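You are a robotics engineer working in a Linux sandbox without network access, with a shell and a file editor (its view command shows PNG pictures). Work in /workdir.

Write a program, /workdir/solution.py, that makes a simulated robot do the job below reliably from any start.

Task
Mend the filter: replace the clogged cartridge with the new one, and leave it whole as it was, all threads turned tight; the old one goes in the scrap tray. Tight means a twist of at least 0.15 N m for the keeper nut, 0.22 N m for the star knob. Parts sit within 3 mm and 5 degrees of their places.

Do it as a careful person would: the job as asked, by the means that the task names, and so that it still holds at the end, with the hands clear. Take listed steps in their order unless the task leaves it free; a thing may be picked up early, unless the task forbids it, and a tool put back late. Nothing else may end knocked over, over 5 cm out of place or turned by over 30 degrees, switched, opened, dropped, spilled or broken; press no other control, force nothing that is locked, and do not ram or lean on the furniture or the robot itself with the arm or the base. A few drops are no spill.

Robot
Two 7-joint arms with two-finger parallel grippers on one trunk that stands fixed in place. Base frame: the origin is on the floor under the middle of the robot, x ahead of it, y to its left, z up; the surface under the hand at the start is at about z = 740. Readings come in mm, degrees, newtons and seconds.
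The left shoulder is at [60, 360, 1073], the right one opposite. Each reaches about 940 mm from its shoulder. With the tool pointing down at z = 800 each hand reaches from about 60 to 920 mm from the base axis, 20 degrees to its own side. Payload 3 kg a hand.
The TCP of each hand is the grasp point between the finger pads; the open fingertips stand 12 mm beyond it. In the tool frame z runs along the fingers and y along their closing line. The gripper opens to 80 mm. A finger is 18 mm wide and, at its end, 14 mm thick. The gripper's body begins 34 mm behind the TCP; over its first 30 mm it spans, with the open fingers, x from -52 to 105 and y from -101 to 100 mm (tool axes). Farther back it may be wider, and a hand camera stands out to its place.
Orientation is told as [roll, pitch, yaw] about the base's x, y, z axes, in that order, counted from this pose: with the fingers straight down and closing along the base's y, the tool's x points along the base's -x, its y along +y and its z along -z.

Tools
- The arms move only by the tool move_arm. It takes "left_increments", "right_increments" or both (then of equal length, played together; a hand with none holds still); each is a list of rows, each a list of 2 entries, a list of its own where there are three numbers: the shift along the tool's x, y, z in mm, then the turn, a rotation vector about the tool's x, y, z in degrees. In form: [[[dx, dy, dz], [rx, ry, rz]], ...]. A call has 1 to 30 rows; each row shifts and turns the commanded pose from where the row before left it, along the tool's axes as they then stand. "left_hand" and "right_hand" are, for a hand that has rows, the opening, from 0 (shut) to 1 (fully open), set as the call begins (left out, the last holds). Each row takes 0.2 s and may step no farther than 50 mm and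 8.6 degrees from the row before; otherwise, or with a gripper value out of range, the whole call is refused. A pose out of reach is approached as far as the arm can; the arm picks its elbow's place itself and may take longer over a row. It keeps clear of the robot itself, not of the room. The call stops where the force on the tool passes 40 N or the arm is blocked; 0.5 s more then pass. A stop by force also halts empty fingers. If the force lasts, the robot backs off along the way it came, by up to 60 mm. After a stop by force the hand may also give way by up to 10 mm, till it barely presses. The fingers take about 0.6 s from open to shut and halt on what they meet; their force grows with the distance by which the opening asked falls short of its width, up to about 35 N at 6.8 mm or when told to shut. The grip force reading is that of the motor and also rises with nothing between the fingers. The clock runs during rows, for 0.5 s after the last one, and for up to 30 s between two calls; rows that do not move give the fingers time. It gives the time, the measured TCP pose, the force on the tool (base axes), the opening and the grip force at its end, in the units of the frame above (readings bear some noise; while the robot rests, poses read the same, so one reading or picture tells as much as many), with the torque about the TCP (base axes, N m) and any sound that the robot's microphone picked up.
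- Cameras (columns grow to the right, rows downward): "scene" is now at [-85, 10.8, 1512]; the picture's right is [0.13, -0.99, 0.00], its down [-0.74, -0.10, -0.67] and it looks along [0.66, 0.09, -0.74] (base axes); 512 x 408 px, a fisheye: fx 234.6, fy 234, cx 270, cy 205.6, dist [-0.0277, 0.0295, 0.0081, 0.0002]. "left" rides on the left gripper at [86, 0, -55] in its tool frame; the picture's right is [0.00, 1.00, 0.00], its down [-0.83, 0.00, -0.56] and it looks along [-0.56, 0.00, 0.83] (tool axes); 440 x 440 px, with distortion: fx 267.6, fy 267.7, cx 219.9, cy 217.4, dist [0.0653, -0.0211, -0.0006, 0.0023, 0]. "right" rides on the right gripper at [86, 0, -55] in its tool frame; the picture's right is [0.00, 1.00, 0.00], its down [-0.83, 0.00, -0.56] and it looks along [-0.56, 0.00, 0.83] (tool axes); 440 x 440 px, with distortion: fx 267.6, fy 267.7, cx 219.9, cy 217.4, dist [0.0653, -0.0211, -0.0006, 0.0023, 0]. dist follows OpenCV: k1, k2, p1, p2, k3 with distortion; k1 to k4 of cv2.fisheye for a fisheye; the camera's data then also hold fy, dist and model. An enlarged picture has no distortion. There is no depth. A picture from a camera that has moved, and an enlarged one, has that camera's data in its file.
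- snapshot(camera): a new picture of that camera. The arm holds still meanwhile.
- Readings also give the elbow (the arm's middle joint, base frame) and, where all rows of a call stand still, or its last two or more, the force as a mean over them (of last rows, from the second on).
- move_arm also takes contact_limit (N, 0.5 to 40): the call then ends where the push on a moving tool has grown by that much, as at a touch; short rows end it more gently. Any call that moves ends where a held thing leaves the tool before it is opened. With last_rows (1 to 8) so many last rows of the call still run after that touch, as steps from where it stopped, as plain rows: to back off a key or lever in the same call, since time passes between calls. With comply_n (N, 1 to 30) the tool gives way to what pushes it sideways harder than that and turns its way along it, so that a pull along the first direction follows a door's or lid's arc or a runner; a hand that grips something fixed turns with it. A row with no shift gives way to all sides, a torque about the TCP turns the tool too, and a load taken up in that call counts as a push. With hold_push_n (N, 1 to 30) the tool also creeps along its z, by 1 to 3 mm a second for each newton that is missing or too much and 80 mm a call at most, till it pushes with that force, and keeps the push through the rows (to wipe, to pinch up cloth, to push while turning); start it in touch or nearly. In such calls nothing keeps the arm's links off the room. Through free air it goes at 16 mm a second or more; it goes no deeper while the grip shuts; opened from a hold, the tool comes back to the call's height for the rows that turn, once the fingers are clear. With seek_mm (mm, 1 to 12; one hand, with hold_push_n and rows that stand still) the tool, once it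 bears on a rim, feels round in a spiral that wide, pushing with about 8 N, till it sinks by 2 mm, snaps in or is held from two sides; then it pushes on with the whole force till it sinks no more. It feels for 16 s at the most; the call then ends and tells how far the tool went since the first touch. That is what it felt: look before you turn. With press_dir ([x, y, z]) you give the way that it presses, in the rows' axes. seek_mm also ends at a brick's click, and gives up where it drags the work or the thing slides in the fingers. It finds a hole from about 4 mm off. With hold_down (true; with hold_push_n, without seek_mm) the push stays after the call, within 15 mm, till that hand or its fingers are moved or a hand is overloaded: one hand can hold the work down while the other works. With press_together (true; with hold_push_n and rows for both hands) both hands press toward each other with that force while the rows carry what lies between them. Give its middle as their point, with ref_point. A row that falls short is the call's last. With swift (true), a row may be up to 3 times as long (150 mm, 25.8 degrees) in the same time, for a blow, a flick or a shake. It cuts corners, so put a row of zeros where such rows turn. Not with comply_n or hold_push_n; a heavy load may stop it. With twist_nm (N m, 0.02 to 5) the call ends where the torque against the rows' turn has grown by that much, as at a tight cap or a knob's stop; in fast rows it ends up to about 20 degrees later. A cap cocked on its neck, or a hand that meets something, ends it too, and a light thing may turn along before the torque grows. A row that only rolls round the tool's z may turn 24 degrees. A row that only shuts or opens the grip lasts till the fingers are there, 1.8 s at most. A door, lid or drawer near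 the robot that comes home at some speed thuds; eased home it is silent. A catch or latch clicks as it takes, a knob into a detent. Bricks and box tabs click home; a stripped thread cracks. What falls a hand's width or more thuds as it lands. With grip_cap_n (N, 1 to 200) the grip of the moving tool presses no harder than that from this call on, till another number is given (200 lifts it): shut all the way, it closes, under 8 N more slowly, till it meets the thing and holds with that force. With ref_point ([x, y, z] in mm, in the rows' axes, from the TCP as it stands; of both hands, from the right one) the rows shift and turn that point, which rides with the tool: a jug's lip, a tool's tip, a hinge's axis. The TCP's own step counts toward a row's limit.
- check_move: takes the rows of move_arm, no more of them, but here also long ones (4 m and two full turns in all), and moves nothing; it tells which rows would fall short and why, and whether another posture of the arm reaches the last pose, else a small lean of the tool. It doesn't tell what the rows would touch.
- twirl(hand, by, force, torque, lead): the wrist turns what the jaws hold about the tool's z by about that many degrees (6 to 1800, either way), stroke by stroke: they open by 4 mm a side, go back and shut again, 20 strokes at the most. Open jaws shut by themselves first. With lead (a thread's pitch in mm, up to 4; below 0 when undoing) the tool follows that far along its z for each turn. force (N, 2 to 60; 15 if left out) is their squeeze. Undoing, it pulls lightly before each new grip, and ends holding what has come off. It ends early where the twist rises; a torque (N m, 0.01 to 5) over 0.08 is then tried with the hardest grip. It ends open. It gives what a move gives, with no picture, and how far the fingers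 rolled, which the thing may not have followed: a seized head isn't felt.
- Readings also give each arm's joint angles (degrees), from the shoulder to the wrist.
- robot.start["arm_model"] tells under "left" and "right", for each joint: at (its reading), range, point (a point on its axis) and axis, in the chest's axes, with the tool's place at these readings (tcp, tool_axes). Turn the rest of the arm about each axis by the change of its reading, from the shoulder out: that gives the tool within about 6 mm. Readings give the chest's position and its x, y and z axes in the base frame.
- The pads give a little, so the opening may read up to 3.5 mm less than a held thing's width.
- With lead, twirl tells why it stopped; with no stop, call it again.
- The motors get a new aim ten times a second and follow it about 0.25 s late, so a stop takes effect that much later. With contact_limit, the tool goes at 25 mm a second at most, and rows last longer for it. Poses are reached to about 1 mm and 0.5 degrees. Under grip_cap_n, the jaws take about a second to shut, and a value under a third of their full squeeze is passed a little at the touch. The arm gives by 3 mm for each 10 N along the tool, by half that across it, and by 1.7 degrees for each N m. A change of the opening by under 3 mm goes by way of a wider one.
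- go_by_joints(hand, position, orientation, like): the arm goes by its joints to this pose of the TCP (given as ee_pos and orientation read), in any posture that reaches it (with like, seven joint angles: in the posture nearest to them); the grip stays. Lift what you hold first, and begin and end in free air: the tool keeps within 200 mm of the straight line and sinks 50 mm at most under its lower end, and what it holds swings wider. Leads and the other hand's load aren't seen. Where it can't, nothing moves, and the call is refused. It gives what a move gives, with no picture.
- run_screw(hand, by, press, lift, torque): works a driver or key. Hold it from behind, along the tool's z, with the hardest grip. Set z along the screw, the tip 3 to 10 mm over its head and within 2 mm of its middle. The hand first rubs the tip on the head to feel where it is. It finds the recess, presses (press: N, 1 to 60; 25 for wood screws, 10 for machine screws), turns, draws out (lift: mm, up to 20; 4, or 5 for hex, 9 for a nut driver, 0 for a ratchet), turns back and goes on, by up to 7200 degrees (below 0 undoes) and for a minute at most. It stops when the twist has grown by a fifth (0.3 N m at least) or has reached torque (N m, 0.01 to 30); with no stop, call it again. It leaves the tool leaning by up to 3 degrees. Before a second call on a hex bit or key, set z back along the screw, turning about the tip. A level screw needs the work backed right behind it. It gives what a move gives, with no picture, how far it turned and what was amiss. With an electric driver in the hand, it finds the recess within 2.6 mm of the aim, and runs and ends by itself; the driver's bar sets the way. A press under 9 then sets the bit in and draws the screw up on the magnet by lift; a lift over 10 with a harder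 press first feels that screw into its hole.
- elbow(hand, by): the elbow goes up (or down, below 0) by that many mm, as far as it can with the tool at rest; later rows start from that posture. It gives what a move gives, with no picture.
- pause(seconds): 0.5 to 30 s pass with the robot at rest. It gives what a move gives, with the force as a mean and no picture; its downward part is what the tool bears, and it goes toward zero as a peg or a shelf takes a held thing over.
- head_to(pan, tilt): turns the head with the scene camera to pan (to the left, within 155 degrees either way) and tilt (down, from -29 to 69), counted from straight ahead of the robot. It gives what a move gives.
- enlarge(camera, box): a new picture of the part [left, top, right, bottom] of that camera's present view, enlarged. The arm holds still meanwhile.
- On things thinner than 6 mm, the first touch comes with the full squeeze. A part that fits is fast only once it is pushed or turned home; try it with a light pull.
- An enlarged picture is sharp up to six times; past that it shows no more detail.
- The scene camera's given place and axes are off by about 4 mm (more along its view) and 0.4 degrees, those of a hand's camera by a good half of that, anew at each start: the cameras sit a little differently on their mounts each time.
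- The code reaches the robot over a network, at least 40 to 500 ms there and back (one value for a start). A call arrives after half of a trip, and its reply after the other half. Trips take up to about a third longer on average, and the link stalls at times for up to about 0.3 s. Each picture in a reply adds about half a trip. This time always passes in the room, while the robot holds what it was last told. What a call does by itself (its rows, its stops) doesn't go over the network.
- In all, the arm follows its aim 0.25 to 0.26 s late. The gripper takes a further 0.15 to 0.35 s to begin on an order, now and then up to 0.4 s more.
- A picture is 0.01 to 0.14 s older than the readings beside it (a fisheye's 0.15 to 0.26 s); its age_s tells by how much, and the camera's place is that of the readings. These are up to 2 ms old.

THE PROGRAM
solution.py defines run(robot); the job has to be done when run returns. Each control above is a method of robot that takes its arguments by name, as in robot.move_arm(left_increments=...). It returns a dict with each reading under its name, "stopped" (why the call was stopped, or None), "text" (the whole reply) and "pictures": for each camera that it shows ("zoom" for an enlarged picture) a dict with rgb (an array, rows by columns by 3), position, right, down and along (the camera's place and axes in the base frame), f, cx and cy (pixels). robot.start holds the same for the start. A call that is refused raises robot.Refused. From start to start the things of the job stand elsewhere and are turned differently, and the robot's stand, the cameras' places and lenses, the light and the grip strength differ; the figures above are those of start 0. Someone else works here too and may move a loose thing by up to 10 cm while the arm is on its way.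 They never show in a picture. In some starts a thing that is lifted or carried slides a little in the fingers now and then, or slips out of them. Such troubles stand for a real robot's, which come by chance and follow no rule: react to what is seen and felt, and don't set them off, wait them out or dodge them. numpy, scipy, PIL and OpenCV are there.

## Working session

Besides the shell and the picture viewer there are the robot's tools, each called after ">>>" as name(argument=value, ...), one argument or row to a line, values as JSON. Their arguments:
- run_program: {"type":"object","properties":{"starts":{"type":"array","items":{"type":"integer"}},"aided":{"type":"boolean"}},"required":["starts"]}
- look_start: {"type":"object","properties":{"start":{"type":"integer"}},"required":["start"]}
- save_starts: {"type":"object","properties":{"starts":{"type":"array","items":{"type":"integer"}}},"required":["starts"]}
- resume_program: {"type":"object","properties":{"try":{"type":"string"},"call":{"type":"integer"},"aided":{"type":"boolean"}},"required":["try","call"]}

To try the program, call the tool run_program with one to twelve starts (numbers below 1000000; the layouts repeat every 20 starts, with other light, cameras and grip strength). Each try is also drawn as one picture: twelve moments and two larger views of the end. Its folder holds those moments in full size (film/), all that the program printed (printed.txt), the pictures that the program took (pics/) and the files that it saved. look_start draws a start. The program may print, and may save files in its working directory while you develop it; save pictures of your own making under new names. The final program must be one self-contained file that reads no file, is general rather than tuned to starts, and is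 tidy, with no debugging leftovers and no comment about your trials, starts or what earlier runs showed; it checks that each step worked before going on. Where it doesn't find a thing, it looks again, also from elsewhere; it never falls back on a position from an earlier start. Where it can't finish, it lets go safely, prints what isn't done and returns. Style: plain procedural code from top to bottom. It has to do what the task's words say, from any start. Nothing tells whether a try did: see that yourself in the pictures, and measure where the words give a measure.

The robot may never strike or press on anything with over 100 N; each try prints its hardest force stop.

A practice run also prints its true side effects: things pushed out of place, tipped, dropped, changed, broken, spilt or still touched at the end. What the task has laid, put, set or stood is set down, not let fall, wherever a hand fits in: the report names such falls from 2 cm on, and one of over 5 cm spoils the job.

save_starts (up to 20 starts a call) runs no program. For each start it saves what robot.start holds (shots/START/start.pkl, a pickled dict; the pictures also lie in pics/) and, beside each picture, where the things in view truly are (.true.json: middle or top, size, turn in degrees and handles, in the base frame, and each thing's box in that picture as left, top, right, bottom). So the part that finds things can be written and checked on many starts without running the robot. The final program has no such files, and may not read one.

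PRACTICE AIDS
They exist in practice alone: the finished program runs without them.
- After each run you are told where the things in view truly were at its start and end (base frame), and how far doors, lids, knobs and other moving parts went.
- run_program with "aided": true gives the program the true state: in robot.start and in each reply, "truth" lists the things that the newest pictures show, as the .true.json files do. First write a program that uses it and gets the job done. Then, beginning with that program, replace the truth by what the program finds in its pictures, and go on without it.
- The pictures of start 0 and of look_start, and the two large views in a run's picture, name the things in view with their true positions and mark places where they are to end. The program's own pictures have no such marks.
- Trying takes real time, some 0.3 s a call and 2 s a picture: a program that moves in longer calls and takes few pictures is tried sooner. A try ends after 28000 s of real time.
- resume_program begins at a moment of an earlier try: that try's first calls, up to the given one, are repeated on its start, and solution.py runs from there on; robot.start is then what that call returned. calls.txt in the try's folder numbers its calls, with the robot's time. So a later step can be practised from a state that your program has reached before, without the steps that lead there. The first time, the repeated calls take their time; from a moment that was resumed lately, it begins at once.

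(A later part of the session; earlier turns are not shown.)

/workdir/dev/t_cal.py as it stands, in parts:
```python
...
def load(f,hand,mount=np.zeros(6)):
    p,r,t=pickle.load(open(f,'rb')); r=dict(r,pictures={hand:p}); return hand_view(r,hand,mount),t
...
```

```bash
cd /workdir; cat dev/lib.py; cat dev/t_cal.py; cat dev/kin.py; cat dev/mont.py
```

```text
import numpy as np, cv2, pickle
from scipy.spatial.transform import Rotation as Rot
from PIL import Image
R0 = np.diag([-1.0, 1.0, -1.0])
S = {}
def rot(roll=0, pitch=0, yaw=0):
    return Rot.from_euler('xyz', [roll, pitch, yaw], degrees=True).as_matrix() @ R0
def upd(r):
    S['r'] = r
    return r
def pose(h):
    r = S['r']
    return np.array(r[h + '_ee_pos'], float), rot(*r[h + '_orientation'])
def rows_to(p0, Ra, p1, Rb, step=40, astep=8):
    rv = Rot.from_matrix(Ra.T @ Rb).as_rotvec()
    n = int(max(1, np.ceil(np.linalg.norm(p1 - p0) / step), np.ceil(np.degrees(np.linalg.norm(rv)) / astep)))
    rows = []; R = Ra
    for i in range(n):
        rows.append([(R.T @ (p1 - p0) / n).tolist(), (np.degrees(rv) / n).tolist()])
        R = R @ Rot.from_rotvec(rv / n).as_matrix()
    return rows
def show(h, tag, r=None):
    r = r or S['r']
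    print(tag, 't', r['time_s'], r[h + '_ee_pos'], r[h + '_orientation'], 'F', r[h + '_ft_force'], 'T', r[h + '_wrist_torque'], 'op', r[h + '_opening'], r[h + '_finger_force'], 'J', [int(x) for x in r[h+'_joint angles']], 'stop', str(r['stopped'])[:150].replace('the force on the tool changed by as much as was asked; the commanded pose now lies on the row','TOUCH'))
def goto(robot, h, p, R, step=40, grip=None, **kw):
    p0, Ra = pose(h)
    rows = rows_to(p0, Ra, np.array(p, float), R, step)
    for i in range(0, len(rows), 30):
        a = {h + '_increments': rows[i:i + 30]}
        if grip is not None: a[h + '_hand'] = grip / 80
        r = upd(robot.move_arm(**a, **kw))
        if r['stopped']: break
    show(h, 'goto %s' % np.round(p,1))
    return r
def grip(robot, h, w, n=1, **kw):
    r = upd(robot.move_arm(**{h + '_increments': [[[0,0,0],[0,0,0]]]*n, h + '_hand': w/80}, **kw))
    show(h, 'grip %s' % w)
    return r
def project(pic, P):
    d = np.atleast_2d(P) - pic['position']
    c = np.stack([d @ pic['right'], d @ pic['down'], d @ pic['along']], 1)
    K = np.array([[pic['f'], 0, pic['cx']], [0, pic.get('fy', pic['f']), pic['cy']], [0, 0, 1]])
    if pic.get('model') == 'fisheye':
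        return cv2.fisheye.projectPoints(c[None], np.zeros(3), np.zeros(3), K, np.array(pic['dist'], float))[0][0]
    return cv2.projectPoints(c, np.zeros(3), np.zeros(3), K, np.array(pic.get('dist', np.zeros(5)), float))[0][:, 0]
def keep(name, pic, r=None):
    Image.fromarray(pic['rgb']).save(name + '.png')
    pickle.dump((pic, {k: v for k, v in S['r'].items() if k != 'pictures'}, (r or {}).get('truth')), open(name + '.pkl', 'wb'))
def snap(robot, cam, name):
    r = robot.snapshot(camera=cam)
    keep(name, r['pictures'][cam], r)
    if 'truth' in r: print('TRUTH', name, [(t['name'], t.get('centre'), t.get('size'), t.get('yaw'), t.get('tilt')) for t in (r['truth']['things'] if isinstance(r['truth'], dict) else r['truth'])])
    return r['pictures'][cam]
def zoom(robot, cam, pic, P, half, name):
    u, v = project(pic, np.array(P, float))[0]
    H, W = pic['rgb'].shape[:2]
    u = np.clip(u, half, W - half); v = np.clip(v, half, H - half)
    r = robot.enlarge(camera=cam, box=[int(u - half), int(v - half), int(u + half), int(v + half)])
    keep(name, r['pictures']['zoom'], r)
    return r
def extra(r):
    e=[l for l in r['text'].split('\n') if not l.startswith(('left_','right_','stopped in','chest','head','time','right joints','left joints'))]
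    if e: print('   TEXT', e)
YAW = {'left': 0.0, 'right': 0.0}
def here(h):
    r = S['r']; a = np.array(r[h + '_orientation'], float)
    q = r[h + '_joint angles']; p = np.array(r[h + '_ee_pos'], float)
    side = 1 if h == 'left' else -1
    guess = np.degrees(np.arctan2(p[1] - side * 360, p[0] - 60)) + side * q[6]
    a[2] += 360 * np.round((guess - a[2]) / 360)
    return p, a
def glide(robot, h, p, ang=None, speed=200, grip=None, settle=False, quiet=False, **kw):
    p0, a0 = here(h)
    p = np.array(p, float); a = a0 if ang is None else np.array(ang, float)
    need = max(np.linalg.norm(p - p0) / (0.2 * speed), np.linalg.norm(a - a0) / 7.5)
    w = np.r_[0.35, 0.75, np.ones(max(0, int(np.ceil(need - 2.3)))), 0.7, 0.35, 0.15] if need > 1 else np.array([.7,.3])
    s = np.r_[0, np.cumsum(w) / w.sum()]
    rows = []
    for s0, s1 in zip(s, s[1:]):
        Ra, Rb = rot(*(a0 + (a - a0) * s0)), rot(*(a0 + (a - a0) * s1))
        rows.append([(Ra.T @ (p - p0) * (s1 - s0)).tolist(), Rot.from_matrix(Ra.T @ Rb).as_rotvec(degrees=True).tolist()])
    for i in range(0, len(rows), 30):
        k = {h + '_increments': rows[i:i + 30]}
        if grip is not None: k[h + '_hand'] = grip / 80
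        r = upd(robot.move_arm(**k, **kw))
        if r['stopped']: break
    if not quiet or r['stopped']:
        show(h, 'glide %s %s' % (np.round(p, 1), np.round(a))); extra(r)
    if settle and not r['stopped']:
        return glide(robot, h, p, a, quiet=quiet)
    return r
def truth(r, name):
    t = r['truth']; t = t['things'] if isinstance(t, dict) else t
    return [(x['centre'], x['yaw'], x['tilt']) for x in t if x['name'] == name]
def snap(robot, cam, name, what=None):
    r = robot.snapshot(camera=cam)
    keep(name, r['pictures'][cam], r)
    if what: print('TRUTH', name, what, truth(r, what))
    return r['pictures'][cam]
def rel(robot,h,d=(0,0,0),yaw=0,n=1,still=0,tag='rel',**kw):
    R=pose(h)[1]
    rows=[[(R.T@np.array(d,float)/n).tolist(),(R.T@np.array([0,0,yaw/n])).tolist()]]*n+[[[0,0,0],[0,0,0]]]*still
    r=upd(robot.move_arm(**{h+'_increments':rows},**kw))
    if tag: show(h,tag); extra(r)
    return r
import pickle,time
exec(open('/workdir/dev/p0_head.py').read()+open('/workdir/dev/p1_vision.py').read())
np.set_printoptions(precision=2,suppress=True,linewidth=200)
def load(f,hand,mount=np.zeros(6)):
    p,r,t=pickle.load(open(f,'rb')); r=dict(r,pictures={hand:p}); return hand_view(r,hand,mount),t
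for s in (1,2,3,4,5,6,7,9,10,13,14):
    V=[load(f'/workdir/runs/011_start{s}/cal{i}.pkl','right') for i in range(7)]
    t=V[0][1]; t=t['things'] if isinstance(t,dict) else t
    F=np.array([x['centre'] for x in t if x['name']=='star knob'][0])+[0,0,8]
    V=[v for v,_ in V]; t0=time.time()
    m,top,e=solve_mount(V,F+[3,-2,2])
    print(s,m[:3],np.degrees(m[3:]),top-F,round(e,2),np.array([fit_upright([remount(v,m)],'star knob',top-16*UP,[1,1])[2] for v in V]),round(time.time()-t0,1))
import pickle, numpy as np, sys
sys.path.insert(0,'/workdir/dev')
from lib import *
from scipy.optimize import least_squares
st=pickle.load(open('/workdir/shots/0/start.pkl','rb'))
def fk(h,q):
    m=st['arm_model'][h]; R=np.eye(3); t=np.array(st['chest position'],float); pts=[];ax=[]
    for a,p,w,x in zip(m['at'],m['point'],m['axis'],q):
        p=np.array(p);w=np.array(w);w=w/np.linalg.norm(w)
        pts.append(R@p+t);ax.append(R@w)
        Q=cv2.Rodrigues(w*np.radians(x-a))[0]
        t=t+R@(p-Q@p);R=R@Q
    return R@np.array(m['tcp'])+t,R@np.array(m['tool_axes']).T,np.array(pts),np.array(ax)
def ik(h,p,Rt,q):
    rg=np.array(st['arm_model'][h]['range']);mid=rg.mean(1);half=(rg[:,1]-rg[:,0])/2
    q=np.array(q,float)
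    for i in range(150):
        t,R,pts,ax=fk(h,q)
        e=np.r_[(p-t)/300,cv2.Rodrigues(Rt@R.T)[0].ravel()]
        J=np.vstack([np.cross(ax,t-pts).T/300,ax.T])
        Ji=J.T@np.linalg.inv(J@J.T+1e-3*np.eye(6))
        g=-((q-mid)/half)**7*0.3*(i<120)
        dq=Ji@e+(np.eye(7)-Ji@J)@g
        dq*=min(1,0.3/np.abs(dq).max())
        q=np.clip(q+np.degrees(dq),rg[:,0],rg[:,1])
    return q,np.linalg.norm(e)*300,min((q-rg[:,0]).min(),(rg[:,1]-q).min()),pts
def lean(az,tilt):
    return rot(0,tilt,az-180)
if __name__=='__main__':
    print(lean(90,70).round(2))
    for F in ([635,-50],[685,0],[735,100],[635,150]):
        for tilt,z in ((42,865),(70,810)):
            s=''
            for az in range(80,421,20):
                q=[25,35,0,85,0,60,np.clip(30-(az-180),-200,115)]
                for tl in (tilt/2,tilt):
                    q,e,m,pts=ik('right',np.r_[F,z],lean(az,tl),q)
                s+=' %d:%s'%(az,'%d'%m if e<1 else 'X')
            print(F,tilt,s)
import sys
from PIL import Image, ImageDraw
# mont.py out cols size rot files...
out, cols, size, rot = sys.argv[1], int(sys.argv[2]), int(sys.argv[3]), int(sys.argv[4])
fs = sys.argv[5:]
rows = (len(fs) + cols - 1) // cols
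im = Image.new('RGB', (cols * size, rows * size))
for i, f in enumerate(fs):
    a = Image.open(f).convert('RGB')
    if rot and 'scene' not in f: a = a.rotate(rot)
    s = size / max(a.size)
    a = a.resize((int(a.size[0] * s), int(a.size[1] * s)), Image.LANCZOS)
    ImageDraw.Draw(a).text((2, 2), '/'.join(f.split('/')[-2:])[-40:], fill=(255, 255, 0))
    im.paste(a, (i % cols * size, i // cols * size))
im.save('/workdir/pics/' + out + '.png')
```

```bash
cd /workdir; cat solution.py
```

```text
import numpy as np, cv2, pickle
from scipy.spatial.transform import Rotation as Rot
from PIL import Image
R0 = np.diag([-1.0, 1.0, -1.0])
S = {}
def rot(roll=0, pitch=0, yaw=0):
    return Rot.from_euler('xyz', [roll, pitch, yaw], degrees=True).as_matrix() @ R0
def upd(r):
    S['r'] = r
    return r
def pose(h):
    r = S['r']
    return np.array(r[h + '_ee_pos'], float), rot(*r[h + '_orientation'])
def rows_to(p0, Ra, p1, Rb, step=40, astep=8):
    rv = Rot.from_matrix(Ra.T @ Rb).as_rotvec()
    n = int(max(1, np.ceil(np.linalg.norm(p1 - p0) / step), np.ceil(np.degrees(np.linalg.norm(rv)) / astep)))
    rows = []; R = Ra
    for i in range(n):
        rows.append([(R.T @ (p1 - p0) / n).tolist(), (np.degrees(rv) / n).tolist()])
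        R = R @ Rot.from_rotvec(rv / n).as_matrix()
    return rows
def show(h, tag, r=None):
    r = r or S['r']
    print(tag, 't', r['time_s'], r[h + '_ee_pos'], r[h + '_orientation'], 'F', r[h + '_ft_force'], 'T', r[h + '_wrist_torque'], 'op', r[h + '_opening'], r[h + '_finger_force'], 'J', [int(x) for x in r[h+'_joint angles']], 'stop', str(r['stopped'])[:150].replace('the force on the tool changed by as much as was asked; the commanded pose now lies on the row','TOUCH'))
def goto(robot, h, p, R, step=40, grip=None, **kw):
    p0, Ra = pose(h)
    rows = rows_to(p0, Ra, np.array(p, float), R, step)
    for i in range(0, len(rows), 30):
        a = {h + '_increments': rows[i:i + 30]}
        if grip is not None: a[h + '_hand'] = grip / 80
        r = upd(robot.move_arm(**a, **kw))
        if r['stopped']: break
    show(h, 'goto %s' % np.round(p,1))
    return r
def grip(robot, h, w, n=1, **kw):
    r = upd(robot.move_arm(**{h + '_increments': [[[0,0,0],[0,0,0]]]*n, h + '_hand': w/80}, **kw))
    show(h, 'grip %s' % w)
    return r
def project(pic, P):
    d = np.atleast_2d(P) - pic['position']
    c = np.stack([d @ pic['right'], d @ pic['down'], d @ pic['along']], 1)
    K = np.array([[pic['f'], 0, pic['cx']], [0, pic.get('fy', pic['f']), pic['cy']], [0, 0, 1]])
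    if pic.get('model') == 'fisheye':
        return cv2.fisheye.projectPoints(c[None], np.zeros(3), np.zeros(3), K, np.array(pic['dist'], float))[0][0]
    return cv2.projectPoints(c, np.zeros(3), np.zeros(3), K, np.array(pic.get('dist', np.zeros(5)), float))[0][:, 0]
def keep(name, pic, r=None):
    Image.fromarray(pic['rgb']).save(name + '.png')
    pickle.dump((pic, {k: v for k, v in S['r'].items() if k != 'pictures'}, (r or {}).get('truth')), open(name + '.pkl', 'wb'))
def snap(robot, cam, name):
    r = robot.snapshot(camera=cam)
    keep(name, r['pictures'][cam], r)
    if 'truth' in r: print('TRUTH', name, [(t['name'], t.get('centre'), t.get('size'), t.get('yaw'), t.get('tilt')) for t in (r['truth']['things'] if isinstance(r['truth'], dict) else r['truth'])])
    return r['pictures'][cam]
def zoom(robot, cam, pic, P, half, name):
    u, v = project(pic, np.array(P, float))[0]
    H, W = pic['rgb'].shape[:2]
    u = np.clip(u, half, W - half); v = np.clip(v, half, H - half)
    r = robot.enlarge(camera=cam, box=[int(u - half), int(v - half), int(u + half), int(v + half)])
    keep(name, r['pictures']['zoom'], r)
    return r
def extra(r):
    e=[l for l in r['text'].split('\n') if not l.startswith(('left_','right_','stopped in','chest','head','time','right joints','left joints'))]
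    if e: print('   TEXT', e)
YAW = {'left': 0.0, 'right': 0.0}
def here(h):
    r = S['r']; a = np.array(r[h + '_orientation'], float)
    q = r[h + '_joint angles']; p = np.array(r[h + '_ee_pos'], float)
    side = 1 if h == 'left' else -1
    guess = np.degrees(np.arctan2(p[1] - side * 360, p[0] - 60)) + side * q[6]
    a[2] += 360 * np.round((guess - a[2]) / 360)
    return p, a
def glide(robot, h, p, ang=None, speed=200, grip=None, settle=False, quiet=False, **kw):
    p0, a0 = here(h)
    p = np.array(p, float); a = a0 if ang is None else np.array(ang, float)
    need = max(np.linalg.norm(p - p0) / (0.2 * speed), np.linalg.norm(a - a0) / 7.5)
    w = np.r_[0.35, 0.75, np.ones(max(0, int(np.ceil(need - 2.3)))), 0.7, 0.35, 0.15] if need > 1 else np.array([.7,.3])
    s = np.r_[0, np.cumsum(w) / w.sum()]
    rows = []
    for s0, s1 in zip(s, s[1:]):
        Ra, Rb = rot(*(a0 + (a - a0) * s0)), rot(*(a0 + (a - a0) * s1))
        rows.append([(Ra.T @ (p - p0) * (s1 - s0)).tolist(), Rot.from_matrix(Ra.T @ Rb).as_rotvec(degrees=True).tolist()])
    for i in range(0, len(rows), 30):
        k = {h + '_increments': rows[i:i + 30]}
        if grip is not None: k[h + '_hand'] = grip / 80
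        r = upd(robot.move_arm(**k, **kw))
        if r['stopped']: break
    if not quiet or r['stopped']:
        show(h, 'glide %s %s' % (np.round(p, 1), np.round(a))); extra(r)
    if settle and not r['stopped']:
        return glide(robot, h, p, a, quiet=quiet)
    return r
def truth(r, name):
    t = r['truth']; t = t['things'] if isinstance(t, dict) else t
    return [(x['centre'], x['yaw'], x['tilt']) for x in t if x['name'] == name]
def snap(robot, cam, name, what=None):
    r = robot.snapshot(camera=cam)
    keep(name, r['pictures'][cam], r)
    if what: print('TRUTH', name, what, truth(r, what))
    return r['pictures'][cam]
def rel(robot,h,d=(0,0,0),yaw=0,n=1,still=0,tag='rel',**kw):
    R=pose(h)[1]
    rows=[[(R.T@np.array(d,float)/n).tolist(),(R.T@np.array([0,0,yaw/n])).tolist()]]*n+[[[0,0,0],[0,0,0]]]*still
    r=upd(robot.move_arm(**{h+'_increments':rows},**kw))
    if tag: show(h,tag); extra(r)
    return r
def aim(P, ang, dist):
    """TCP place at which the hand camera looks at P from dist"""
    R=rot(*ang); d=np.array([-0.62,0,0.785])
    return np.array(P)-R@(np.array([86,0,-55])+d*dist)
def run(robot):
    upd(robot.start)
    h='right'; g='left'
    F=np.array(truth(robot.start,'star knob')[0][0])+[0,0,8]
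    c=np.array(truth(robot.start,'new cartridge')[0][0]); print('START',F,c)
    glide(robot,g,[430,420,1150],[0,0,0],quiet=True)
    for i,(ang,d) in enumerate([([0,0,0],260),([0,0,0],140),([0,0,90],140),([0,0,180],140),([0,0,-70],140),([0,34,-90],140),([0,34,-90],260)]):
        glide(robot,h,aim(F,ang,d),ang,quiet=True)
        pic=snap(robot,h,'cal%d'%i); zoom(robot,h,pic,F,int(267*26/d)+10,'cal%dz'%i)
    glide(robot,h,[480,-300,1150],[0,0,0],quiet=True); snap(robot,h,'overR')
    spots=[[480,330],[470,120],[560,400],[450,230],[500,330]]
    for k,s in enumerate(spots):
        for j in range(3):
            yaw=np.degrees(np.arctan2(F[1]-c[1],F[0]-c[0])) if np.linalg.norm((F-c)[:2])<160 else 0
            glide(robot,g,[c[0],c[1],980],[0,0,yaw],grip=78,quiet=True)
            r=robot.snapshot(camera=g); keep('far%d_%d'%(k,j),r['pictures'][g],r); t0=truth(r,'new cartridge')
            if t0 and np.linalg.norm(np.array(t0[0][0])-c)>4: print('MOVED early',c,t0); c=np.array(t0[0][0]); continue
            r=glide(robot,g,[c[0],c[1],830],quiet=True)
            r=robot.snapshot(camera=g); keep('near%d_%d'%(k,j),r['pictures'][g],r); t=truth(r,'new cartridge')
            if t and np.linalg.norm(np.array(t[0][0])-c)>4: print('MOVED late',c,t); glide(robot,g,[c[0],c[1],980],quiet=True); c=np.array(t[0][0]); continue
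            break
        glide(robot,g,[c[0],c[1],780],speed=50,quiet=True)
        r=upd(robot.move_arm(left_increments=[[[0,0,0],[0,0,0]]],left_hand=0)); print('GRIP',r['left_opening'],r['left_finger_force'],r['stopped'])
        if r['left_opening']<45: return
        for p in ([c[0],c[1],1000],s+[1000],s+[800]):
            r=glide(robot,g,p,quiet=True)
            r2=robot.snapshot(camera=g); t=truth(r2,'new cartridge')
            print(' held',r['time_s'],r['left_opening'],[(np.round(np.array(x[0])-r['left_ee_pos']).tolist(),x[2]) for x in t])
            if r['stopped'] or r['left_opening']<45:
                robot.pause(seconds=3); r=robot.snapshot(camera=g); print('LOST',truth(r,'new cartridge')); keep('lost',r['pictures'][g],r); return
        upd(robot.move_arm(left_increments=[[[0,0,4],[0,0,0]]]*8,contact_limit=3))
        upd(robot.move_arm(left_increments=[[[0,0,0],[0,0,0]]],left_hand=1))
        glide(robot,g,s+[980],quiet=True); c=np.array(s+[765.])
        glide(robot,g,[430,420,1150],[0,0,0],quiet=True)
```

```bash
cd /workdir; ls shots/0 shots/0/pics; cat shots/0/pics/000_scene.true.json | head -c 3500; echo; python3 - <<'E'
import json
for s in range(20):
    t=json.load(open(f'/workdir/shots/{s}/pics/000_scene.true.json'))
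    t=t['things'] if isinstance(t,dict) else t
    d={x['name']:x for x in t}
    import pickle
    st=pickle.load(open(f'/workdir/shots/{s}/start.pkl','rb'))
    print(s,'F',d['star knob']['centre'],'new',d['new cartridge']['centre'],'tray',d['scrap tray']['centre'],d['scrap tray']['yaw'],'leaf',d.get('leaflet',{}).get('centre'),d.get('leaflet',{}).get('yaw'),'L',st['left_ee_pos'],'R',st['right_ee_pos'])
E
python3 dev/mont.py sc 3 512 0 shots/{0,1,2,3,4,5}/pics/000_scene.png
```

```text
shots/0:
pics
start.pkl

shots/0/pics:
000_left.json
000_left.png
000_left.true.json
000_right.json
000_right.png
000_right.true.json
000_scene.json
000_scene.png
000_scene.true.json
{"time_s": 0.0, "things": [{"name": "new cartridge", "centre": [655.0, 234.0, 765.0], "size": [52.0, 52.0, 50.0], "yaw": 123.0, "tilt": 0, "foot_top_z": [740.0, 790.0], "box": [237, 183, 250, 198]}, {"name": "carbon block", "centre": [685.0, 0.0, 838.0], "size": [52.0, 52.0, 36.0], "yaw": -90.0, "tilt": 0, "foot_top_z": [820.0, 856.0], "box": [290, 175, 303, 186]}, {"name": "filter bowl", "centre": [685.0, 0.0, 833.0], "size": [75.0, 75.0, 127.0], "yaw": -90.0, "tilt": 0, "foot_top_z": [770.0, 897.0], "box": [286, 166, 306, 194]}, {"name": "sealing collar", "centre": [685.0, 0.0, 901.0], "size": [26.0, 25.0, 9.0], "yaw": -90.0, "tilt": 0, "foot_top_z": [897.0, 906.0]}, {"name": "star knob", "centre": [685.0, 0.0, 914.0], "size": [34.0, 32.0, 16.0], "yaw": -90.0, "tilt": 0, "foot_top_z": [906.0, 922.0], "box": [294, 161, 301, 169]}, {"name": "clogged cartridge", "centre": [685.0, 0.0, 795.0], "size": [52.0, 52.0, 50.0], "yaw": -90.0, "tilt": 0, "foot_top_z": [770.0, 820.0], "box": [289, 184, 302, 194]}, {"name": "scrap", "top": [700.0, -270.0, 744.0], "size": [124.0, 104.0], "yaw": -90.0}, {"name": "scrap tray",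 "centre": [700.0, -270.0, 752.0], "size": [130.0, 110.0, 25.0], "yaw": -90.0, "tilt": 0, "foot_top_z": [740.0, 765.0], "box": [338, 186, 366, 207]}]}
0 F [685.0, 0.0, 914.0] new [655.0, 234.0, 765.0] tray [700.0, -270.0, 752.0] -90.0 leaf None None L [492.3, 190.4, 1114.4] R [550.2, -179.7, 1144.9]
1 F [685.0, 50.0, 914.0] new [714.0, 367.0, 765.0] tray [700.0, -220.0, 752.0] -90.0 leaf None None L [455.1, 272.4, 1165.1] R [619.8, -252.3, 1113.7]
2 F [685.0, 50.0, 914.0] new [711.0, 150.0, 765.0] tray [700.0, -220.0, 752.0] -90.0 leaf None None L [590.1, 280.9, 1132.3] R [617.7, -197.0, 1132.4]
3 F [685.0, 0.0, 914.0] new [744.0, 147.0, 765.0] tray [700.0, -270.0, 752.0] -90.0 leaf [913.0, 345.0, 873.0] -88.0 L [639.4, 231.7, 1150.8] R [572.4, -289.1, 1126.7]
4 F [685.0, 100.0, 914.0] new [678.0, 385.0, 765.0] tray [700.0, -170.0, 752.0] -90.0 leaf None None L [481.3, 280.9, 1193.1] R [624.2, -204.8, 1159.0]Traceback (most recent call last):
  File "<stdin>", line 8, in <module>
KeyError: 'scrap tray'
```

View /workdir/pics/sc.png

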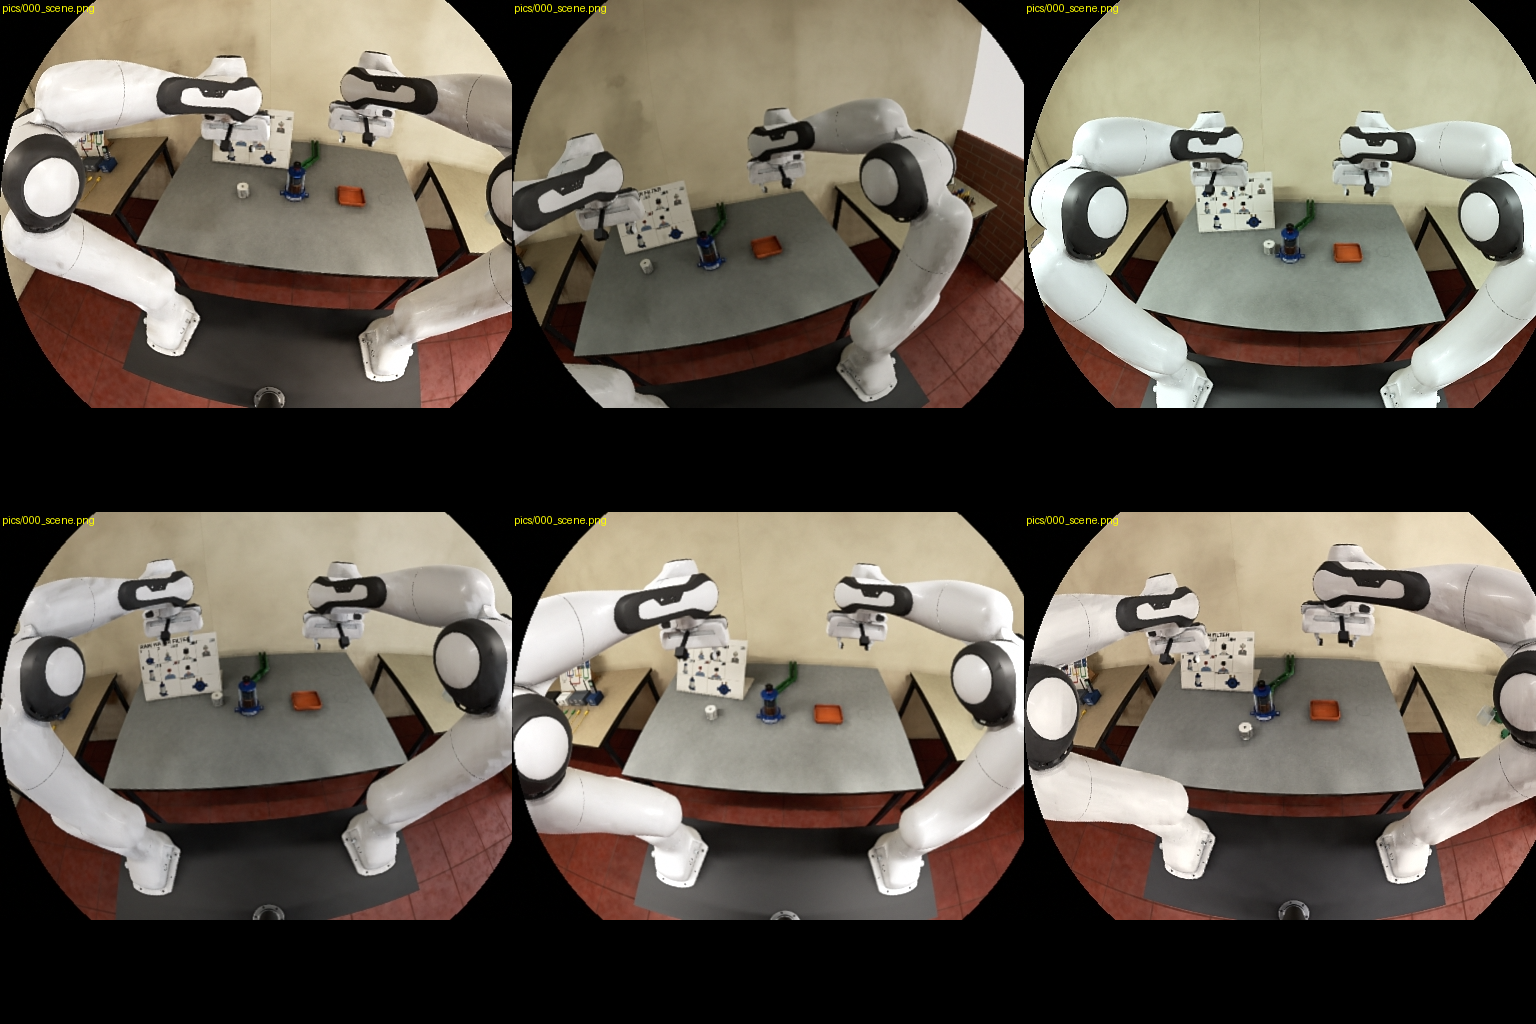

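```bash
cd /workdir; python3 - <<'E'
import json,pickle,numpy as np
L={}
for s in range(20):
    d={}
    for c in ('scene','left','right'):
        t=json.load(open(f'/workdir/shots/{s}/pics/000_{c}.true.json'))
        t=t['things'] if isinstance(t,dict) else t
        d.update({x['name']:x for x in t})
    st=pickle.load(open(f'/workdir/shots/{s}/start.pkl','rb'))
    F=np.array(d['star knob']['centre'])
    g=lambda n:(np.array(d[n]['centre'])-F)[:2] if n in d else None
    print(s,'F',F[:2],'new',g('new cartridge'),'tray',g('scrap tray'),'leaf',g('leaflet'),d.get('leaflet',{}).get('yaw'),d.get('leaflet',{}).get('size'),'L',st['left_ee_pos'],'R',st['right_ee_pos'],st['chest position'], [k for k in d if k not in('star knob','new cartridge','scrap tray','leaflet','scrap','carbon block','filter bowl','sealing collar','clogged cartridge','keeper nut')])
print([k for k in st]); print(st['arm_model'])
E
ls runs/010_start0 runs/009_start0 runs/008_start0 runs/007_start0 runs/006_start0 runs/005_start0 runs/011_start4
```

```text
0 F [685.   0.] new [-30. 234.] tray [  15. -270.] leaf None None None L [492.3, 190.4, 1114.4] R [550.2, -179.7, 1144.9] [-0.1, -0.2, 1072.8] []
1 F [685.  50.] new [ 29. 317.] tray [  15. -270.] leaf None None None L [455.1, 272.4, 1165.1] R [619.8, -252.3, 1113.7] [0.1, -0.1, 1073.0] []
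2 F [685.  50.] new [ 26. 100.] tray [  15. -270.] leaf None None None L [590.1, 280.9, 1132.3] R [617.7, -197.0, 1132.4] [0.1, 0.0, 1073.0] []
3 F [685.   0.] new [ 59. 147.] tray [  15. -270.] leaf [228. 345.] -88.0 [420.0, 193.0, 265.0] L [639.4, 231.7, 1150.8] R [572.4, -289.1, 1126.7] [0.1, 0.0, 1073.0] []
4 F [685. 100.] new [ -7. 285.] tray [  15. -270.] leaf None None None L [481.3, 280.9, 1193.1] R [624.2, -204.8, 1159.0] [-0.1, -0.2, 1073.0] []
5 F [635. 150.] new [-123.   65.] tray None leaf None None None L [497.3, 371.3, 1136.1] R [516.0, -106.3, 1179.0] [-0.0, -0.1, 1072.9] []
6 F [635.  50.] new [-10. 186.] tray [  15. -270.] leaf [201. 323.] -76.0 [420.0, 193.0, 265.0] L [536.6, 327.1, 1159.7] R [536.1, -150.4, 1122.2] [-0.1, 0.1, 1073.1] []
7 F [735.  50.] new [ 77. 126.] tray None leaf None None None L [544.2, 248.2, 1191.6] R [515.6, -227.9, 1136.7] [0.0, -0.0, 1073.1] []
8 F [635.  50.] new [157.  96.] tray [  15. -270.] leaf None None None L [584.8, 259.2, 1105.7] R [626.8, -227.0, 1188.4] [0.0, 0.3, 1073.1] []
9 F [635.  50.] new [ -8. 176.] tray [  15. -270.] leaf None None None L [467.6, 212.2, 1135.2] R [569.9, -238.3, 1127.6] [-0.0, -0.0, 1073.1] []
10 F [635.  50.] new [ 49. 318.] tray [  15. -270.] leaf None None None L [540.8, 230.5, 1120.5] R [649.8, -256.7, 1138.2] [0.0, 0.1, 1073.0] []
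11 F [735. 100.] new [-143.  163.] tray [  15. -270.] leaf None None None L [582.4, 305.9, 1149.1] R [590.7, -117.4, 1132.4] [-0.0, -0.0, 1073.1] []
12 F [685.   0.] new [-44.  89.] tray None leaf None None None L [600.1, 172.8, 1131.3] R [606.7, -234.1, 1201.0] [0.2, -0.0, 1072.9] []
13 F [685. 100.] new [-126.  -32.] tray [  15. -270.] leaf None None None L [487.4, 300.1, 1158.6] R [537.3, -143.9, 1156.6] [-0.0, -0.0, 1073.1] []
14 F [685.  50.] new [-200.   70.] tray None leaf None None None L [510.2, 200.3, 1142.2] R [483.8, -185.0, 1151.3] [-0.0, -0.0, 1073.0] []
15 F [685.   0.] new [ 20. 145.] tray None leaf None None None L [482.6, 218.9, 1165.7] R [597.4, -243.1, 1206.1] [-0.1, 0.1, 1072.8] []
16 F [685. 100.] new [-33. 125.] tray [  15. -270.] leaf None None None L [619.3, 288.2, 1157.1] R [650.6, -215.1, 1102.9] [0.1, 0.1, 1073.0] []
17 F [635. 100.] new [  8. 146.] tray None leaf None None None L [552.2, 258.1, 1132.4] R [585.2, -227.0, 1188.0] [-0.1, -0.2, 1073.1] []
18 F [685.   0.] new [-30. 167.] tray [  15. -270.] leaf None None None L [651.2, 233.4, 1195.8] R [554.0, -223.6, 1136.4] [-0.0, -0.1, 1073.0] []
19 F [635. -50.] new [-90. 246.] tray [  15. -270.] leaf [217. 319.] -78.0 [420.0, 193.0, 265.0] L [582.2, 243.7, 1116.2] R [563.0, -295.9, 1147.7] [-0.1, -0.1, 1073.0] []
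['stopped', 'text', 'time_s', 'left_ee_pos', 'left_orientation', 'left_ft_force', 'left_wrist_torque', 'left_opening', 'left_finger_force', 'left_joint angles', 'left_elbow', 'right_ee_pos', 'right_orientation', 'right_ft_force', 'right_wrist_torque', 'right_opening', 'right_finger_force', 'right_joint angles', 'right_elbow', 'chest position', 'chest axes', 'head pan, tilt', 'pictures', 'arm_model']
{'left': {'at': [5.61, -3.94, 6.78, 116.4, 0.5, 67.52, 12.18], 'range': [[-164.0, 164.0], [-99.0, 99.0], [-164.0, 164.0], [6.0, 174.0], [-164.0, 164.0], [-33.0, 179.0], [-209.0, 119.0]], 'point': [[60.0, 360.0, 0.0], [60.0, 360.0, 0.0], [38.4, 362.1, 315.3], [118.8, 344.4, 320.9], [496.3, 262.2, 250.2], [496.3, 262.2, 250.2], [582.3, 243.6, 143.2]], 'axis': [[0.0, 0.0, -1.0], [0.0978, 0.9952, 0.0], [0.0683, -0.0067, -0.9976], [0.2143, 0.9767, 0.0081], [-0.9032, 0.195, 0.3825], [0.211, 0.9775, 0.0], [0.0001, 0.0, 1.0]], 'slides': [False, False, False, False, False, False, False], 'tcp': [582.3, 243.6, 43.2], 'tool_axes': [[-1.0, 0.0001, 0.0001], [0.0001, 1.0, 0.0], [-0.0001, 0.0, -1.0]]}, 'right': {'at': [3.36, -9.6, 3.67, 118.12, 0.64, 71.47, 6.76], 'range': [[-164.0, 164.0], [-99.0, 99.0], [-164.0, 164.0], [6.0, 174.0], [-164.0, 164.0], [-33.0, 179.0], [-209.0, 119.0]], 'point': [[60.0, -360.0, 0.0], [60.0, -360.0, 0.0], [7.4, -363.1, 311.6], [88.1, -353.1, 325.3], [475.6, -306.2, 281.5], [475.6, -306.2, 281.5], [563.0, -295.8, 174.5]], 'axis': [[0.0, 0.0, 1.0], [-0.0586, 0.9983, 0.0], [-0.1666, -0.0098, 0.986], [-0.1214, 0.9926, -0.0107], [0.9416, 0.1117, -0.3178], [-0.1178, 0.993, 0.0], [0.0, 0.0, -1.0]], 'slides': [False, False, False, False, False, False, False], 'tcp': [563.0, -295.8, 74.5], 'tool_axes': [[-1.0, -0.0001, 0.0], [-0.0001, 1.0, 0.0], [0.0, 0.0, -1.0]]}}
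runs/005_start0:
bowl0.pkl
bowl0.png
bowl0z.pkl
bowl0z.png
bowl1.pkl
bowl1.png
bowl2.pkl
bowl2.png
calls.txt
collar0.pkl
collar0.png
collar0z.pkl
collar0z.png
collar1.pkl
collar1.png
collar2.pkl
collar2.png
film
film.png
knob.pkl
knob.png
nuttop.pkl
nuttop.png
nuttopz.pkl
nuttopz.png
pics
printed.txt
rod.pkl
rod.png
rodz.pkl
rodz.png
solution.py

runs/006_start0:
calls.txt
film
film.png
nut0.pkl
nut0.png
nut16.pkl
nut16.png
nut24.pkl
nut24.png
nut8.pkl
nut8.png
nutfree.pkl
nutfree.png
nutgrip.pkl
nutgrip.png
nutup.pkl
nutup.png
pics
printed.txt
solution.py

runs/007_start0:
bare.pkl
bare.png
barez.pkl
barez.png
calls.txt
carb0.pkl
carb0.png
carb0z.pkl
carb0z.png
carb1.pkl
carb1.png
carb2.pkl
carb2.png
film
film.png
new0.pkl
new0.png
new1.pkl
new1.png
new2.pkl
new2.png
new3.pkl
new3.png
new4.pkl
new4.png
new5.pkl
new5.png
new6.pkl
new6.png
nut2.pkl
nut2.png
old0.pkl
old0.png
old0z.pkl
old0z.png
old1.pkl
old1.png
old2.pkl
old2.png
old3.pkl
old3.png
oldg.pkl
oldg.png
pics
printed.txt
scene_newg.pkl
scene_newg.png
solution.py

runs/008_start0:
calls.txt
carb5.pkl
carb5.png
carb6.pkl
carb6.png
film
film.png
nut5.pkl
nut5.png
nut6.pkl
nut6.png
nutend.pkl
nutend.png
nutt0.pkl
nutt0.png
nutt1.pkl
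nutt1.png
nutt12.pkl
nutt12.png
nutt16.pkl
nutt16.png
nutt2.pkl
nutt2.png
nutt20.pkl
nutt20.png
nutt24.pkl
nutt24.png
nutt28.pkl
nutt28.png
nutt3.pkl
nutt3.png
nutt32.pkl
nutt32.png
nutt4.pkl
nutt4.png
nutt5.pkl
nutt5.png
nutt6.pkl
nutt6.png
nutt7.pkl
nutt7.png
nutt8.pkl
nutt8.png
nutt9.pkl
nutt9.png
pics
printed.txt
solution.py

runs/009_start0:
calls.txt
film
film.png
nutend.pkl
nutend.png
pics
printed.txt
solution.py

runs/010_start0:
bowl5.pkl
bowl5.png
bowl6.pkl
bowl6.png
calls.txt
collar5.pkl
collar5.png
collar6.pkl
collar6.png
film
film.png
knob5.pkl
knob5.png
knob6.pkl
knob6.png
knob7.pkl
knob7.png
pics
printed.txt
solution.py

runs/011_start4:
cal0.pkl
cal0.png
cal0z.pkl
cal0z.png
cal1.pkl
cal1.png
cal1z.pkl
cal1z.png
cal2.pkl
cal2.png
cal2z.pkl
cal2z.png
cal3.pkl
cal3.png
cal3z.pkl
cal3z.png
cal4.pkl
cal4.png
cal4z.pkl
cal4z.png
cal5.pkl
cal5.png
cal5z.pkl
cal5z.png
cal6.pkl
cal6.png
cal6z.pkl
cal6z.png
calls.txt
far0_0.pkl
far0_0.png
far1_0.pkl
far1_0.png
far2_0.pkl
far2_0.png
film
film.png
lost.pkl
lost.png
near0_0.pkl
near0_0.png
near1_0.pkl
near1_0.png
near2_0.pkl
near2_0.png
overR.pkl
overR.png
pics
printed.txt
solution.py
```

```bash
cd /workdir; python3 dev/mont.py a 5 330 180 runs/005_start0/{bowl0,bowl1,bowl2,collar0,collar1,collar2,knob,nuttop,rod}.png runs/006_start0/{nut0,nutgrip,nutup}.png runs/007_start0/{bare,carb0,carb1,carb2,new0,new1,new2,new3}.png; python3 dev/mont.py b 5 330 180 runs/007_start0/{new4,new5,new6,nut2,old0,old1,old2,old3,oldg}.png runs/008_start0/{carb5,carb6,nut5,nut6}.png runs/010_start0/{bowl5,bowl6,collar5,knob5}.png runs/011_start4/{lost,far0_0,near0_0}.png; for r in 005 006 007 008 009 010; do echo "## $r"; sed -n '/^def run/,$p' runs/${r}_start0/solution.py; done
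```

```text
## 005
def run(robot):
    upd(robot.start)
    h='right'
    p,a=here(h); print(p,a)
    glide(robot,h,p+[0,0,25],speed=50)
    glide(robot,h,[560,-120,960],[0,0,0])
    glide(robot,h,[560,-120,770])
    glide(robot,h,[560,-120,748],speed=15,contact_limit=3)
    grip(robot,h,50)
    glide(robot,h,[560,-120,820]); snap(robot,h,'knob','star knob')
    glide(robot,h,[560,-120,960])
    glide(robot,h,[685,0,960],[0,0,0]); pic=snap(robot,h,'collar0'); zoom(robot,h,pic,[685,0,908],50,'collar0z')
    glide(robot,h,[685,0,910.5],[0,0,0],speed=50,settle=True)
    grip(robot,h,0)
    glide(robot,h,[685,0,955],speed=50); snap(robot,h,'collar1','sealing collar')
    glide(robot,h,[560,-220,955])
    glide(robot,h,[560,-220,770])
    glide(robot,h,[560,-220,748],speed=15,contact_limit=3)
    grip(robot,h,50)
    glide(robot,h,[560,-220,820]); snap(robot,h,'collar2','sealing collar')
    glide(robot,h,[560,-220,960])
    glide(robot,h,[685,0,960],[0,0,0]); pic=snap(robot,h,'bowl0'); zoom(robot,h,pic,[685,0,900],50,'bowl0z')
    glide(robot,h,[685,0,895],[0,0,0],speed=50,settle=True)
    grip(robot,h,0)
    glide(robot,h,[685,0,1065],speed=80); snap(robot,h,'bowl1','filter bowl')
    glide(robot,h,[620,-480,1065])
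    glide(robot,h,[620,-480,880])
    glide(robot,h,[620,-480,858],speed=15,contact_limit=3)
    grip(robot,h,50)
    glide(robot,h,[620,-480,940]); snap(robot,h,'bowl2','filter bowl')
    glide(robot,h,[600,0,940],[0,-30,0],grip=80)
    glide(robot,h,[630,0,900],[0,-40,0]); pic=snap(robot,h,'rod','keeper nut'); zoom(robot,h,pic,[685,0,888],70,'rodz')
    glide(robot,h,[630,0,960],[0,0,0])
    glide(robot,h,[685,0,960],[0,40,-90]); pic=snap(robot,h,'nuttop','keeper nut'); zoom(robot,h,pic,[685,0,870],50,'nuttopz')
    for y in (-30,-170,-90):
        glide(robot,h,[685,0,960],[0,40,y])
    glide(robot,h,[685,0,960],[0,70,-90])
## 006
def run(robot):
    upd(robot.start)
    h='right'
    glide(robot,h,[685,0,950],[0,43,-130],grip=50)
    glide(robot,h,[685,0,873],[0,43,-130],speed=50,settle=True,contact_limit=5)
    z=873
    for i in range(50):
        grip(robot,h,0)
        if i==0: snap(robot,h,'nutgrip','keeper nut')
        rel(robot,h,(0,0,.3),75,10,tag='turn')
        z0=pose(h)[0][2]
        r=rel(robot,h,(0,0,2.5),0,1,still=3,tag='pull')
        if i%8==0: snap(robot,h,'nut%d'%i,'keeper nut')
        if pose(h)[0][2]-z0>1.8 and r[h+'_ft_force'][2]>-2: 
            r=rel(robot,h,(0,0,2.5),0,1,still=3,tag='pull2')
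            if r[h+'_ft_force'][2]>-2: break
            rel(robot,h,(0,0,-2.5),0,1,tag=None)
        rel(robot,h,(0,0,-2.5),0,1,tag=None)
        z+=.3125
        grip(robot,h,46)
        glide(robot,h,[685,0,z],[0,43,-130],settle=True,quiet=True)
    print('strokes',i)
    snap(robot,h,'nutfree','keeper nut')
    rel(robot,h,(0,0,60),0,12,contact_limit=6)
    snap(robot,h,'nutup','keeper nut')
## 007
def run(robot):
    upd(robot.start)
    h='right'
    glide(robot,h,[480,-170,950],[0,43,-90])
    glide(robot,h,[480,-170,772])
    glide(robot,h,[480,-170,750],speed=15,contact_limit=3)
    grip(robot,h,50)
    glide(robot,h,[480,-170,820]); snap(robot,h,'nut2','keeper nut')
    glide(robot,h,[480,-170,960],grip=75)
    glide(robot,h,[685,0,960],[0,43,-90]); pic=snap(robot,h,'carb0'); zoom(robot,h,pic,[685,0,860],50,'carb0z')
    glide(robot,h,[685,0,845],[0,43,-90],speed=50,settle=True,contact_limit=5)
    grip(robot,h,0)
    glide(robot,h,[685,0,965],speed=50); snap(robot,h,'carb1','carbon block')
    glide(robot,h,[470,-60,965])
    glide(robot,h,[470,-60,780])
    glide(robot,h,[470,-60,758],speed=15,contact_limit=3)
    grip(robot,h,75)
    glide(robot,h,[470,-60,840]); snap(robot,h,'carb2','carbon block')
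    glide(robot,h,[470,-60,960])
    glide(robot,h,[685,0,960],[0,68,-90]); pic=snap(robot,h,'old0'); zoom(robot,h,pic,[685,0,860],50,'old0z')
    glide(robot,h,[685,-20,930],[0,68,-90])
    glide(robot,h,[685,-20,815],[0,68,-90],speed=50,contact_limit=5)
    glide(robot,h,[685,0,815],[0,68,-90],speed=50,settle=True,contact_limit=5)
    grip(robot,h,0); snap(robot,h,'oldg','clogged cartridge')
    glide(robot,h,[685,0,985],speed=50); snap(robot,h,'old1','clogged cartridge')
    glide(robot,h,[700,-250,985])
    glide(robot,h,[700,-250,810])
    glide(robot,h,[700,-250,780],speed=15,contact_limit=3); snap(robot,h,'old2','clogged cartridge')
    grip(robot,h,75)
    glide(robot,h,[700,-250,960]); snap(robot,h,'old3','clogged cartridge')
    g='left'
    glide(robot,g,[560,0,880],[0,-30,0]); pic=snap(robot,g,'bare'); zoom(robot,g,pic,[685,0,840],130,'barez')
    glide(robot,g,[560,234,900],[0,0,0])
    glide(robot,g,[655,234,850],[0,0,0]); snap(robot,g,'new0','new cartridge')
    glide(robot,g,[655,234,780],[0,0,0],speed=50,settle=True)
    grip(robot,g,0)
    glide(robot,g,[655,234,795],speed=50); snap(robot,g,'new1','new cartridge')
    glide(robot,g,[500,150,795])
    glide(robot,g,[500,150,770],speed=15,contact_limit=3)
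    grip(robot,g,75)
    glide(robot,g,[500,150,900]); snap(robot,g,'new2','new cartridge')
    glide(robot,g,[500,450,1100])
    glide(robot,h,[500,150,900],[0,68,-90]); snap(robot,h,'new3','new cartridge')
    glide(robot,h,[500,150,782],[0,68,-90],speed=50,settle=True,contact_limit=5)
    grip(robot,h,0); snap(robot,'scene','scene_newg')
    glide(robot,h,[500,150,980]); snap(robot,h,'new4','new cartridge')
    glide(robot,h,[685,0,980],settle=True); snap(robot,h,'new5','new cartridge')
    glide(robot,h,[685,0,800],speed=25,contact_limit=6); snap(robot,h,'new6','new cartridge')
## 008
def run(robot):
    upd(robot.start)
    h='right'
    grip(robot,h,75)
    glide(robot,h,[685,-20,812],speed=50)
    glide(robot,h,[685,-20,960])
    glide(robot,h,[471,-59,960],[0,43,-90])
    glide(robot,h,[471,-59,810])
    glide(robot,h,[471,-59,765],speed=50,settle=True)
    grip(robot,h,0)
    glide(robot,h,[471,-59,960])
    glide(robot,h,[685,0,960],settle=True); snap(robot,h,'carb5','carbon block')
    glide(robot,h,[685,0,835],speed=25,contact_limit=6); snap(robot,h,'carb6','carbon block')
    grip(robot,h,75)
    glide(robot,h,[685,-5,960])
    glide(robot,h,[480,-169,960],[0,43,-90],grip=50)
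    glide(robot,h,[480,-169,800])
    glide(robot,h,[480,-169,757],speed=50,settle=True)
    grip(robot,h,0)
    glide(robot,h,[480,-169,950])
    glide(robot,h,[685,0,950],[0,43,-60],settle=True); snap(robot,h,'nut5','keeper nut')
    glide(robot,h,[685,0,875],speed=20,contact_limit=6); snap(robot,h,'nut6','keeper nut')
    z=pose(h)[0][2]
    for i in range(45):
        if i<8: rel(robot,h,(0,0,-1.2),0,1,still=2,tag='press')
        r=rel(robot,h,(0,0,-.3),-66,12,still=2,tag='turn',twist_nm=0.15)
        if i<10 or i%4==0: snap(robot,h,'nutt%d'%i,'keeper nut')
        if r['stopped']: break
        z=pose(h)[0][2]
        upd(robot.move_arm(right_increments=[[[0,0,0],[0,0,0]]],right_hand=46/80))
        glide(robot,h,[685,0,max(z,872.5)],[0,43,-60],settle=True,quiet=True)
        upd(robot.move_arm(right_increments=[[[0,0,0],[0,0,0]]],right_hand=0))
    snap(robot,h,'nutend','keeper nut')
    for i in range(14):
        rel(robot,h,(0,0,0),-1,1,still=3,tag='inch')
    snap(robot,h,'nutend','keeper nut')
## 009
def run(robot):
    upd(robot.start)
    h='right'
    grip(robot,h,46)
    glide(robot,h,[685,0,873],[0,43,-60],settle=True,quiet=True)
    grip(robot,h,0); snap(robot,h,'nutend','keeper nut')
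    r=rel(robot,h,(0,0,-.1),-24,6,tag='turn'); 
    for k in range(2):
        grip(robot,h,46)
        glide(robot,h,[685,0,873],[0,43,-60],settle=True,quiet=True)
        grip(robot,h,0)
        for i in range(16):
            r=rel(robot,h,(0,0,0),-4,3,still=1,tag=None); extra(r)
            T=[]
            for j in range(5):
                r=upd(robot.pause(seconds=.5)); T.append(r['right_wrist_torque'][2]); extra(r)
            print(r['right_orientation'],r['right_opening'],T,truth(robot.snapshot(camera=h),'keeper nut'))
## 010
def run(robot):
    upd(robot.start)
    h='right'
    rel(robot,h,(0,0,-.3),-60,12,still=2,tag='turn')
    grip(robot,h,50)
    glide(robot,h,[685,-3,960])
    glide(robot,h,[620,-479,960],[0,0,0])
    glide(robot,h,[620,-479,865.5],speed=80,settle=True)
    grip(robot,h,0)
    glide(robot,h,[620,-479,1065])
    glide(robot,h,[685,0,1065],settle=True); snap(robot,h,'bowl5','filter bowl')
    glide(robot,h,[685,0,950],speed=60,settle=True)
    glide(robot,h,[685,0,885],speed=20,contact_limit=6); snap(robot,h,'bowl6','filter bowl')
    grip(robot,h,50)
    glide(robot,h,[685,0,960])
    glide(robot,h,[562,-220,960],[0,0,0])
    glide(robot,h,[562,-220,790])
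    glide(robot,h,[562,-220,753.5],speed=50,settle=True)
    grip(robot,h,0)
    glide(robot,h,[562,-220,945])
    glide(robot,h,[685,0,945],settle=True); snap(robot,h,'collar5','sealing collar')
    glide(robot,h,[685,0,900],speed=20,contact_limit=6); snap(robot,h,'collar6','sealing collar')
    grip(robot,h,50)
    glide(robot,h,[685,0,960])
    glide(robot,h,[559,-120,960],[0,0,0])
    glide(robot,h,[559,-120,790])
    glide(robot,h,[559,-120,753.5],speed=50,settle=True)
    grip(robot,h,0)
    glide(robot,h,[559,-120,945])
    glide(robot,h,[685,0,945],[0,0,150],settle=True); snap(robot,h,'knob5','star knob')
    glide(robot,h,[685,0,920],speed=10,contact_limit=4); snap(robot,h,'knob6','star knob')
    for i in range(3):
        r = upd(robot.twirl(hand='right', by=1800, force=20, lead=1.25, torque=0.35)); show('right','twirl'); extra(r)
        snap(robot,h,'knob7','star knob')
        if r['stopped']: break
    glide(robot,h,[685,0,919.5],[0,0,60],settle=True)
    grip(robot,h,0)
    for d in [-2]*10+[2]*16:
        r=rel(robot,h,(0,0,0),d,2,still=1,tag=None); extra(r)
        T=[]
        for j in range(5):
            r=upd(robot.pause(seconds=.5)); T.append(r['right_wrist_torque'][2]); extra(r)
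        print(r['right_orientation'],r['right_opening'],T,truth(robot.snapshot(camera=h),'star knob'))
```

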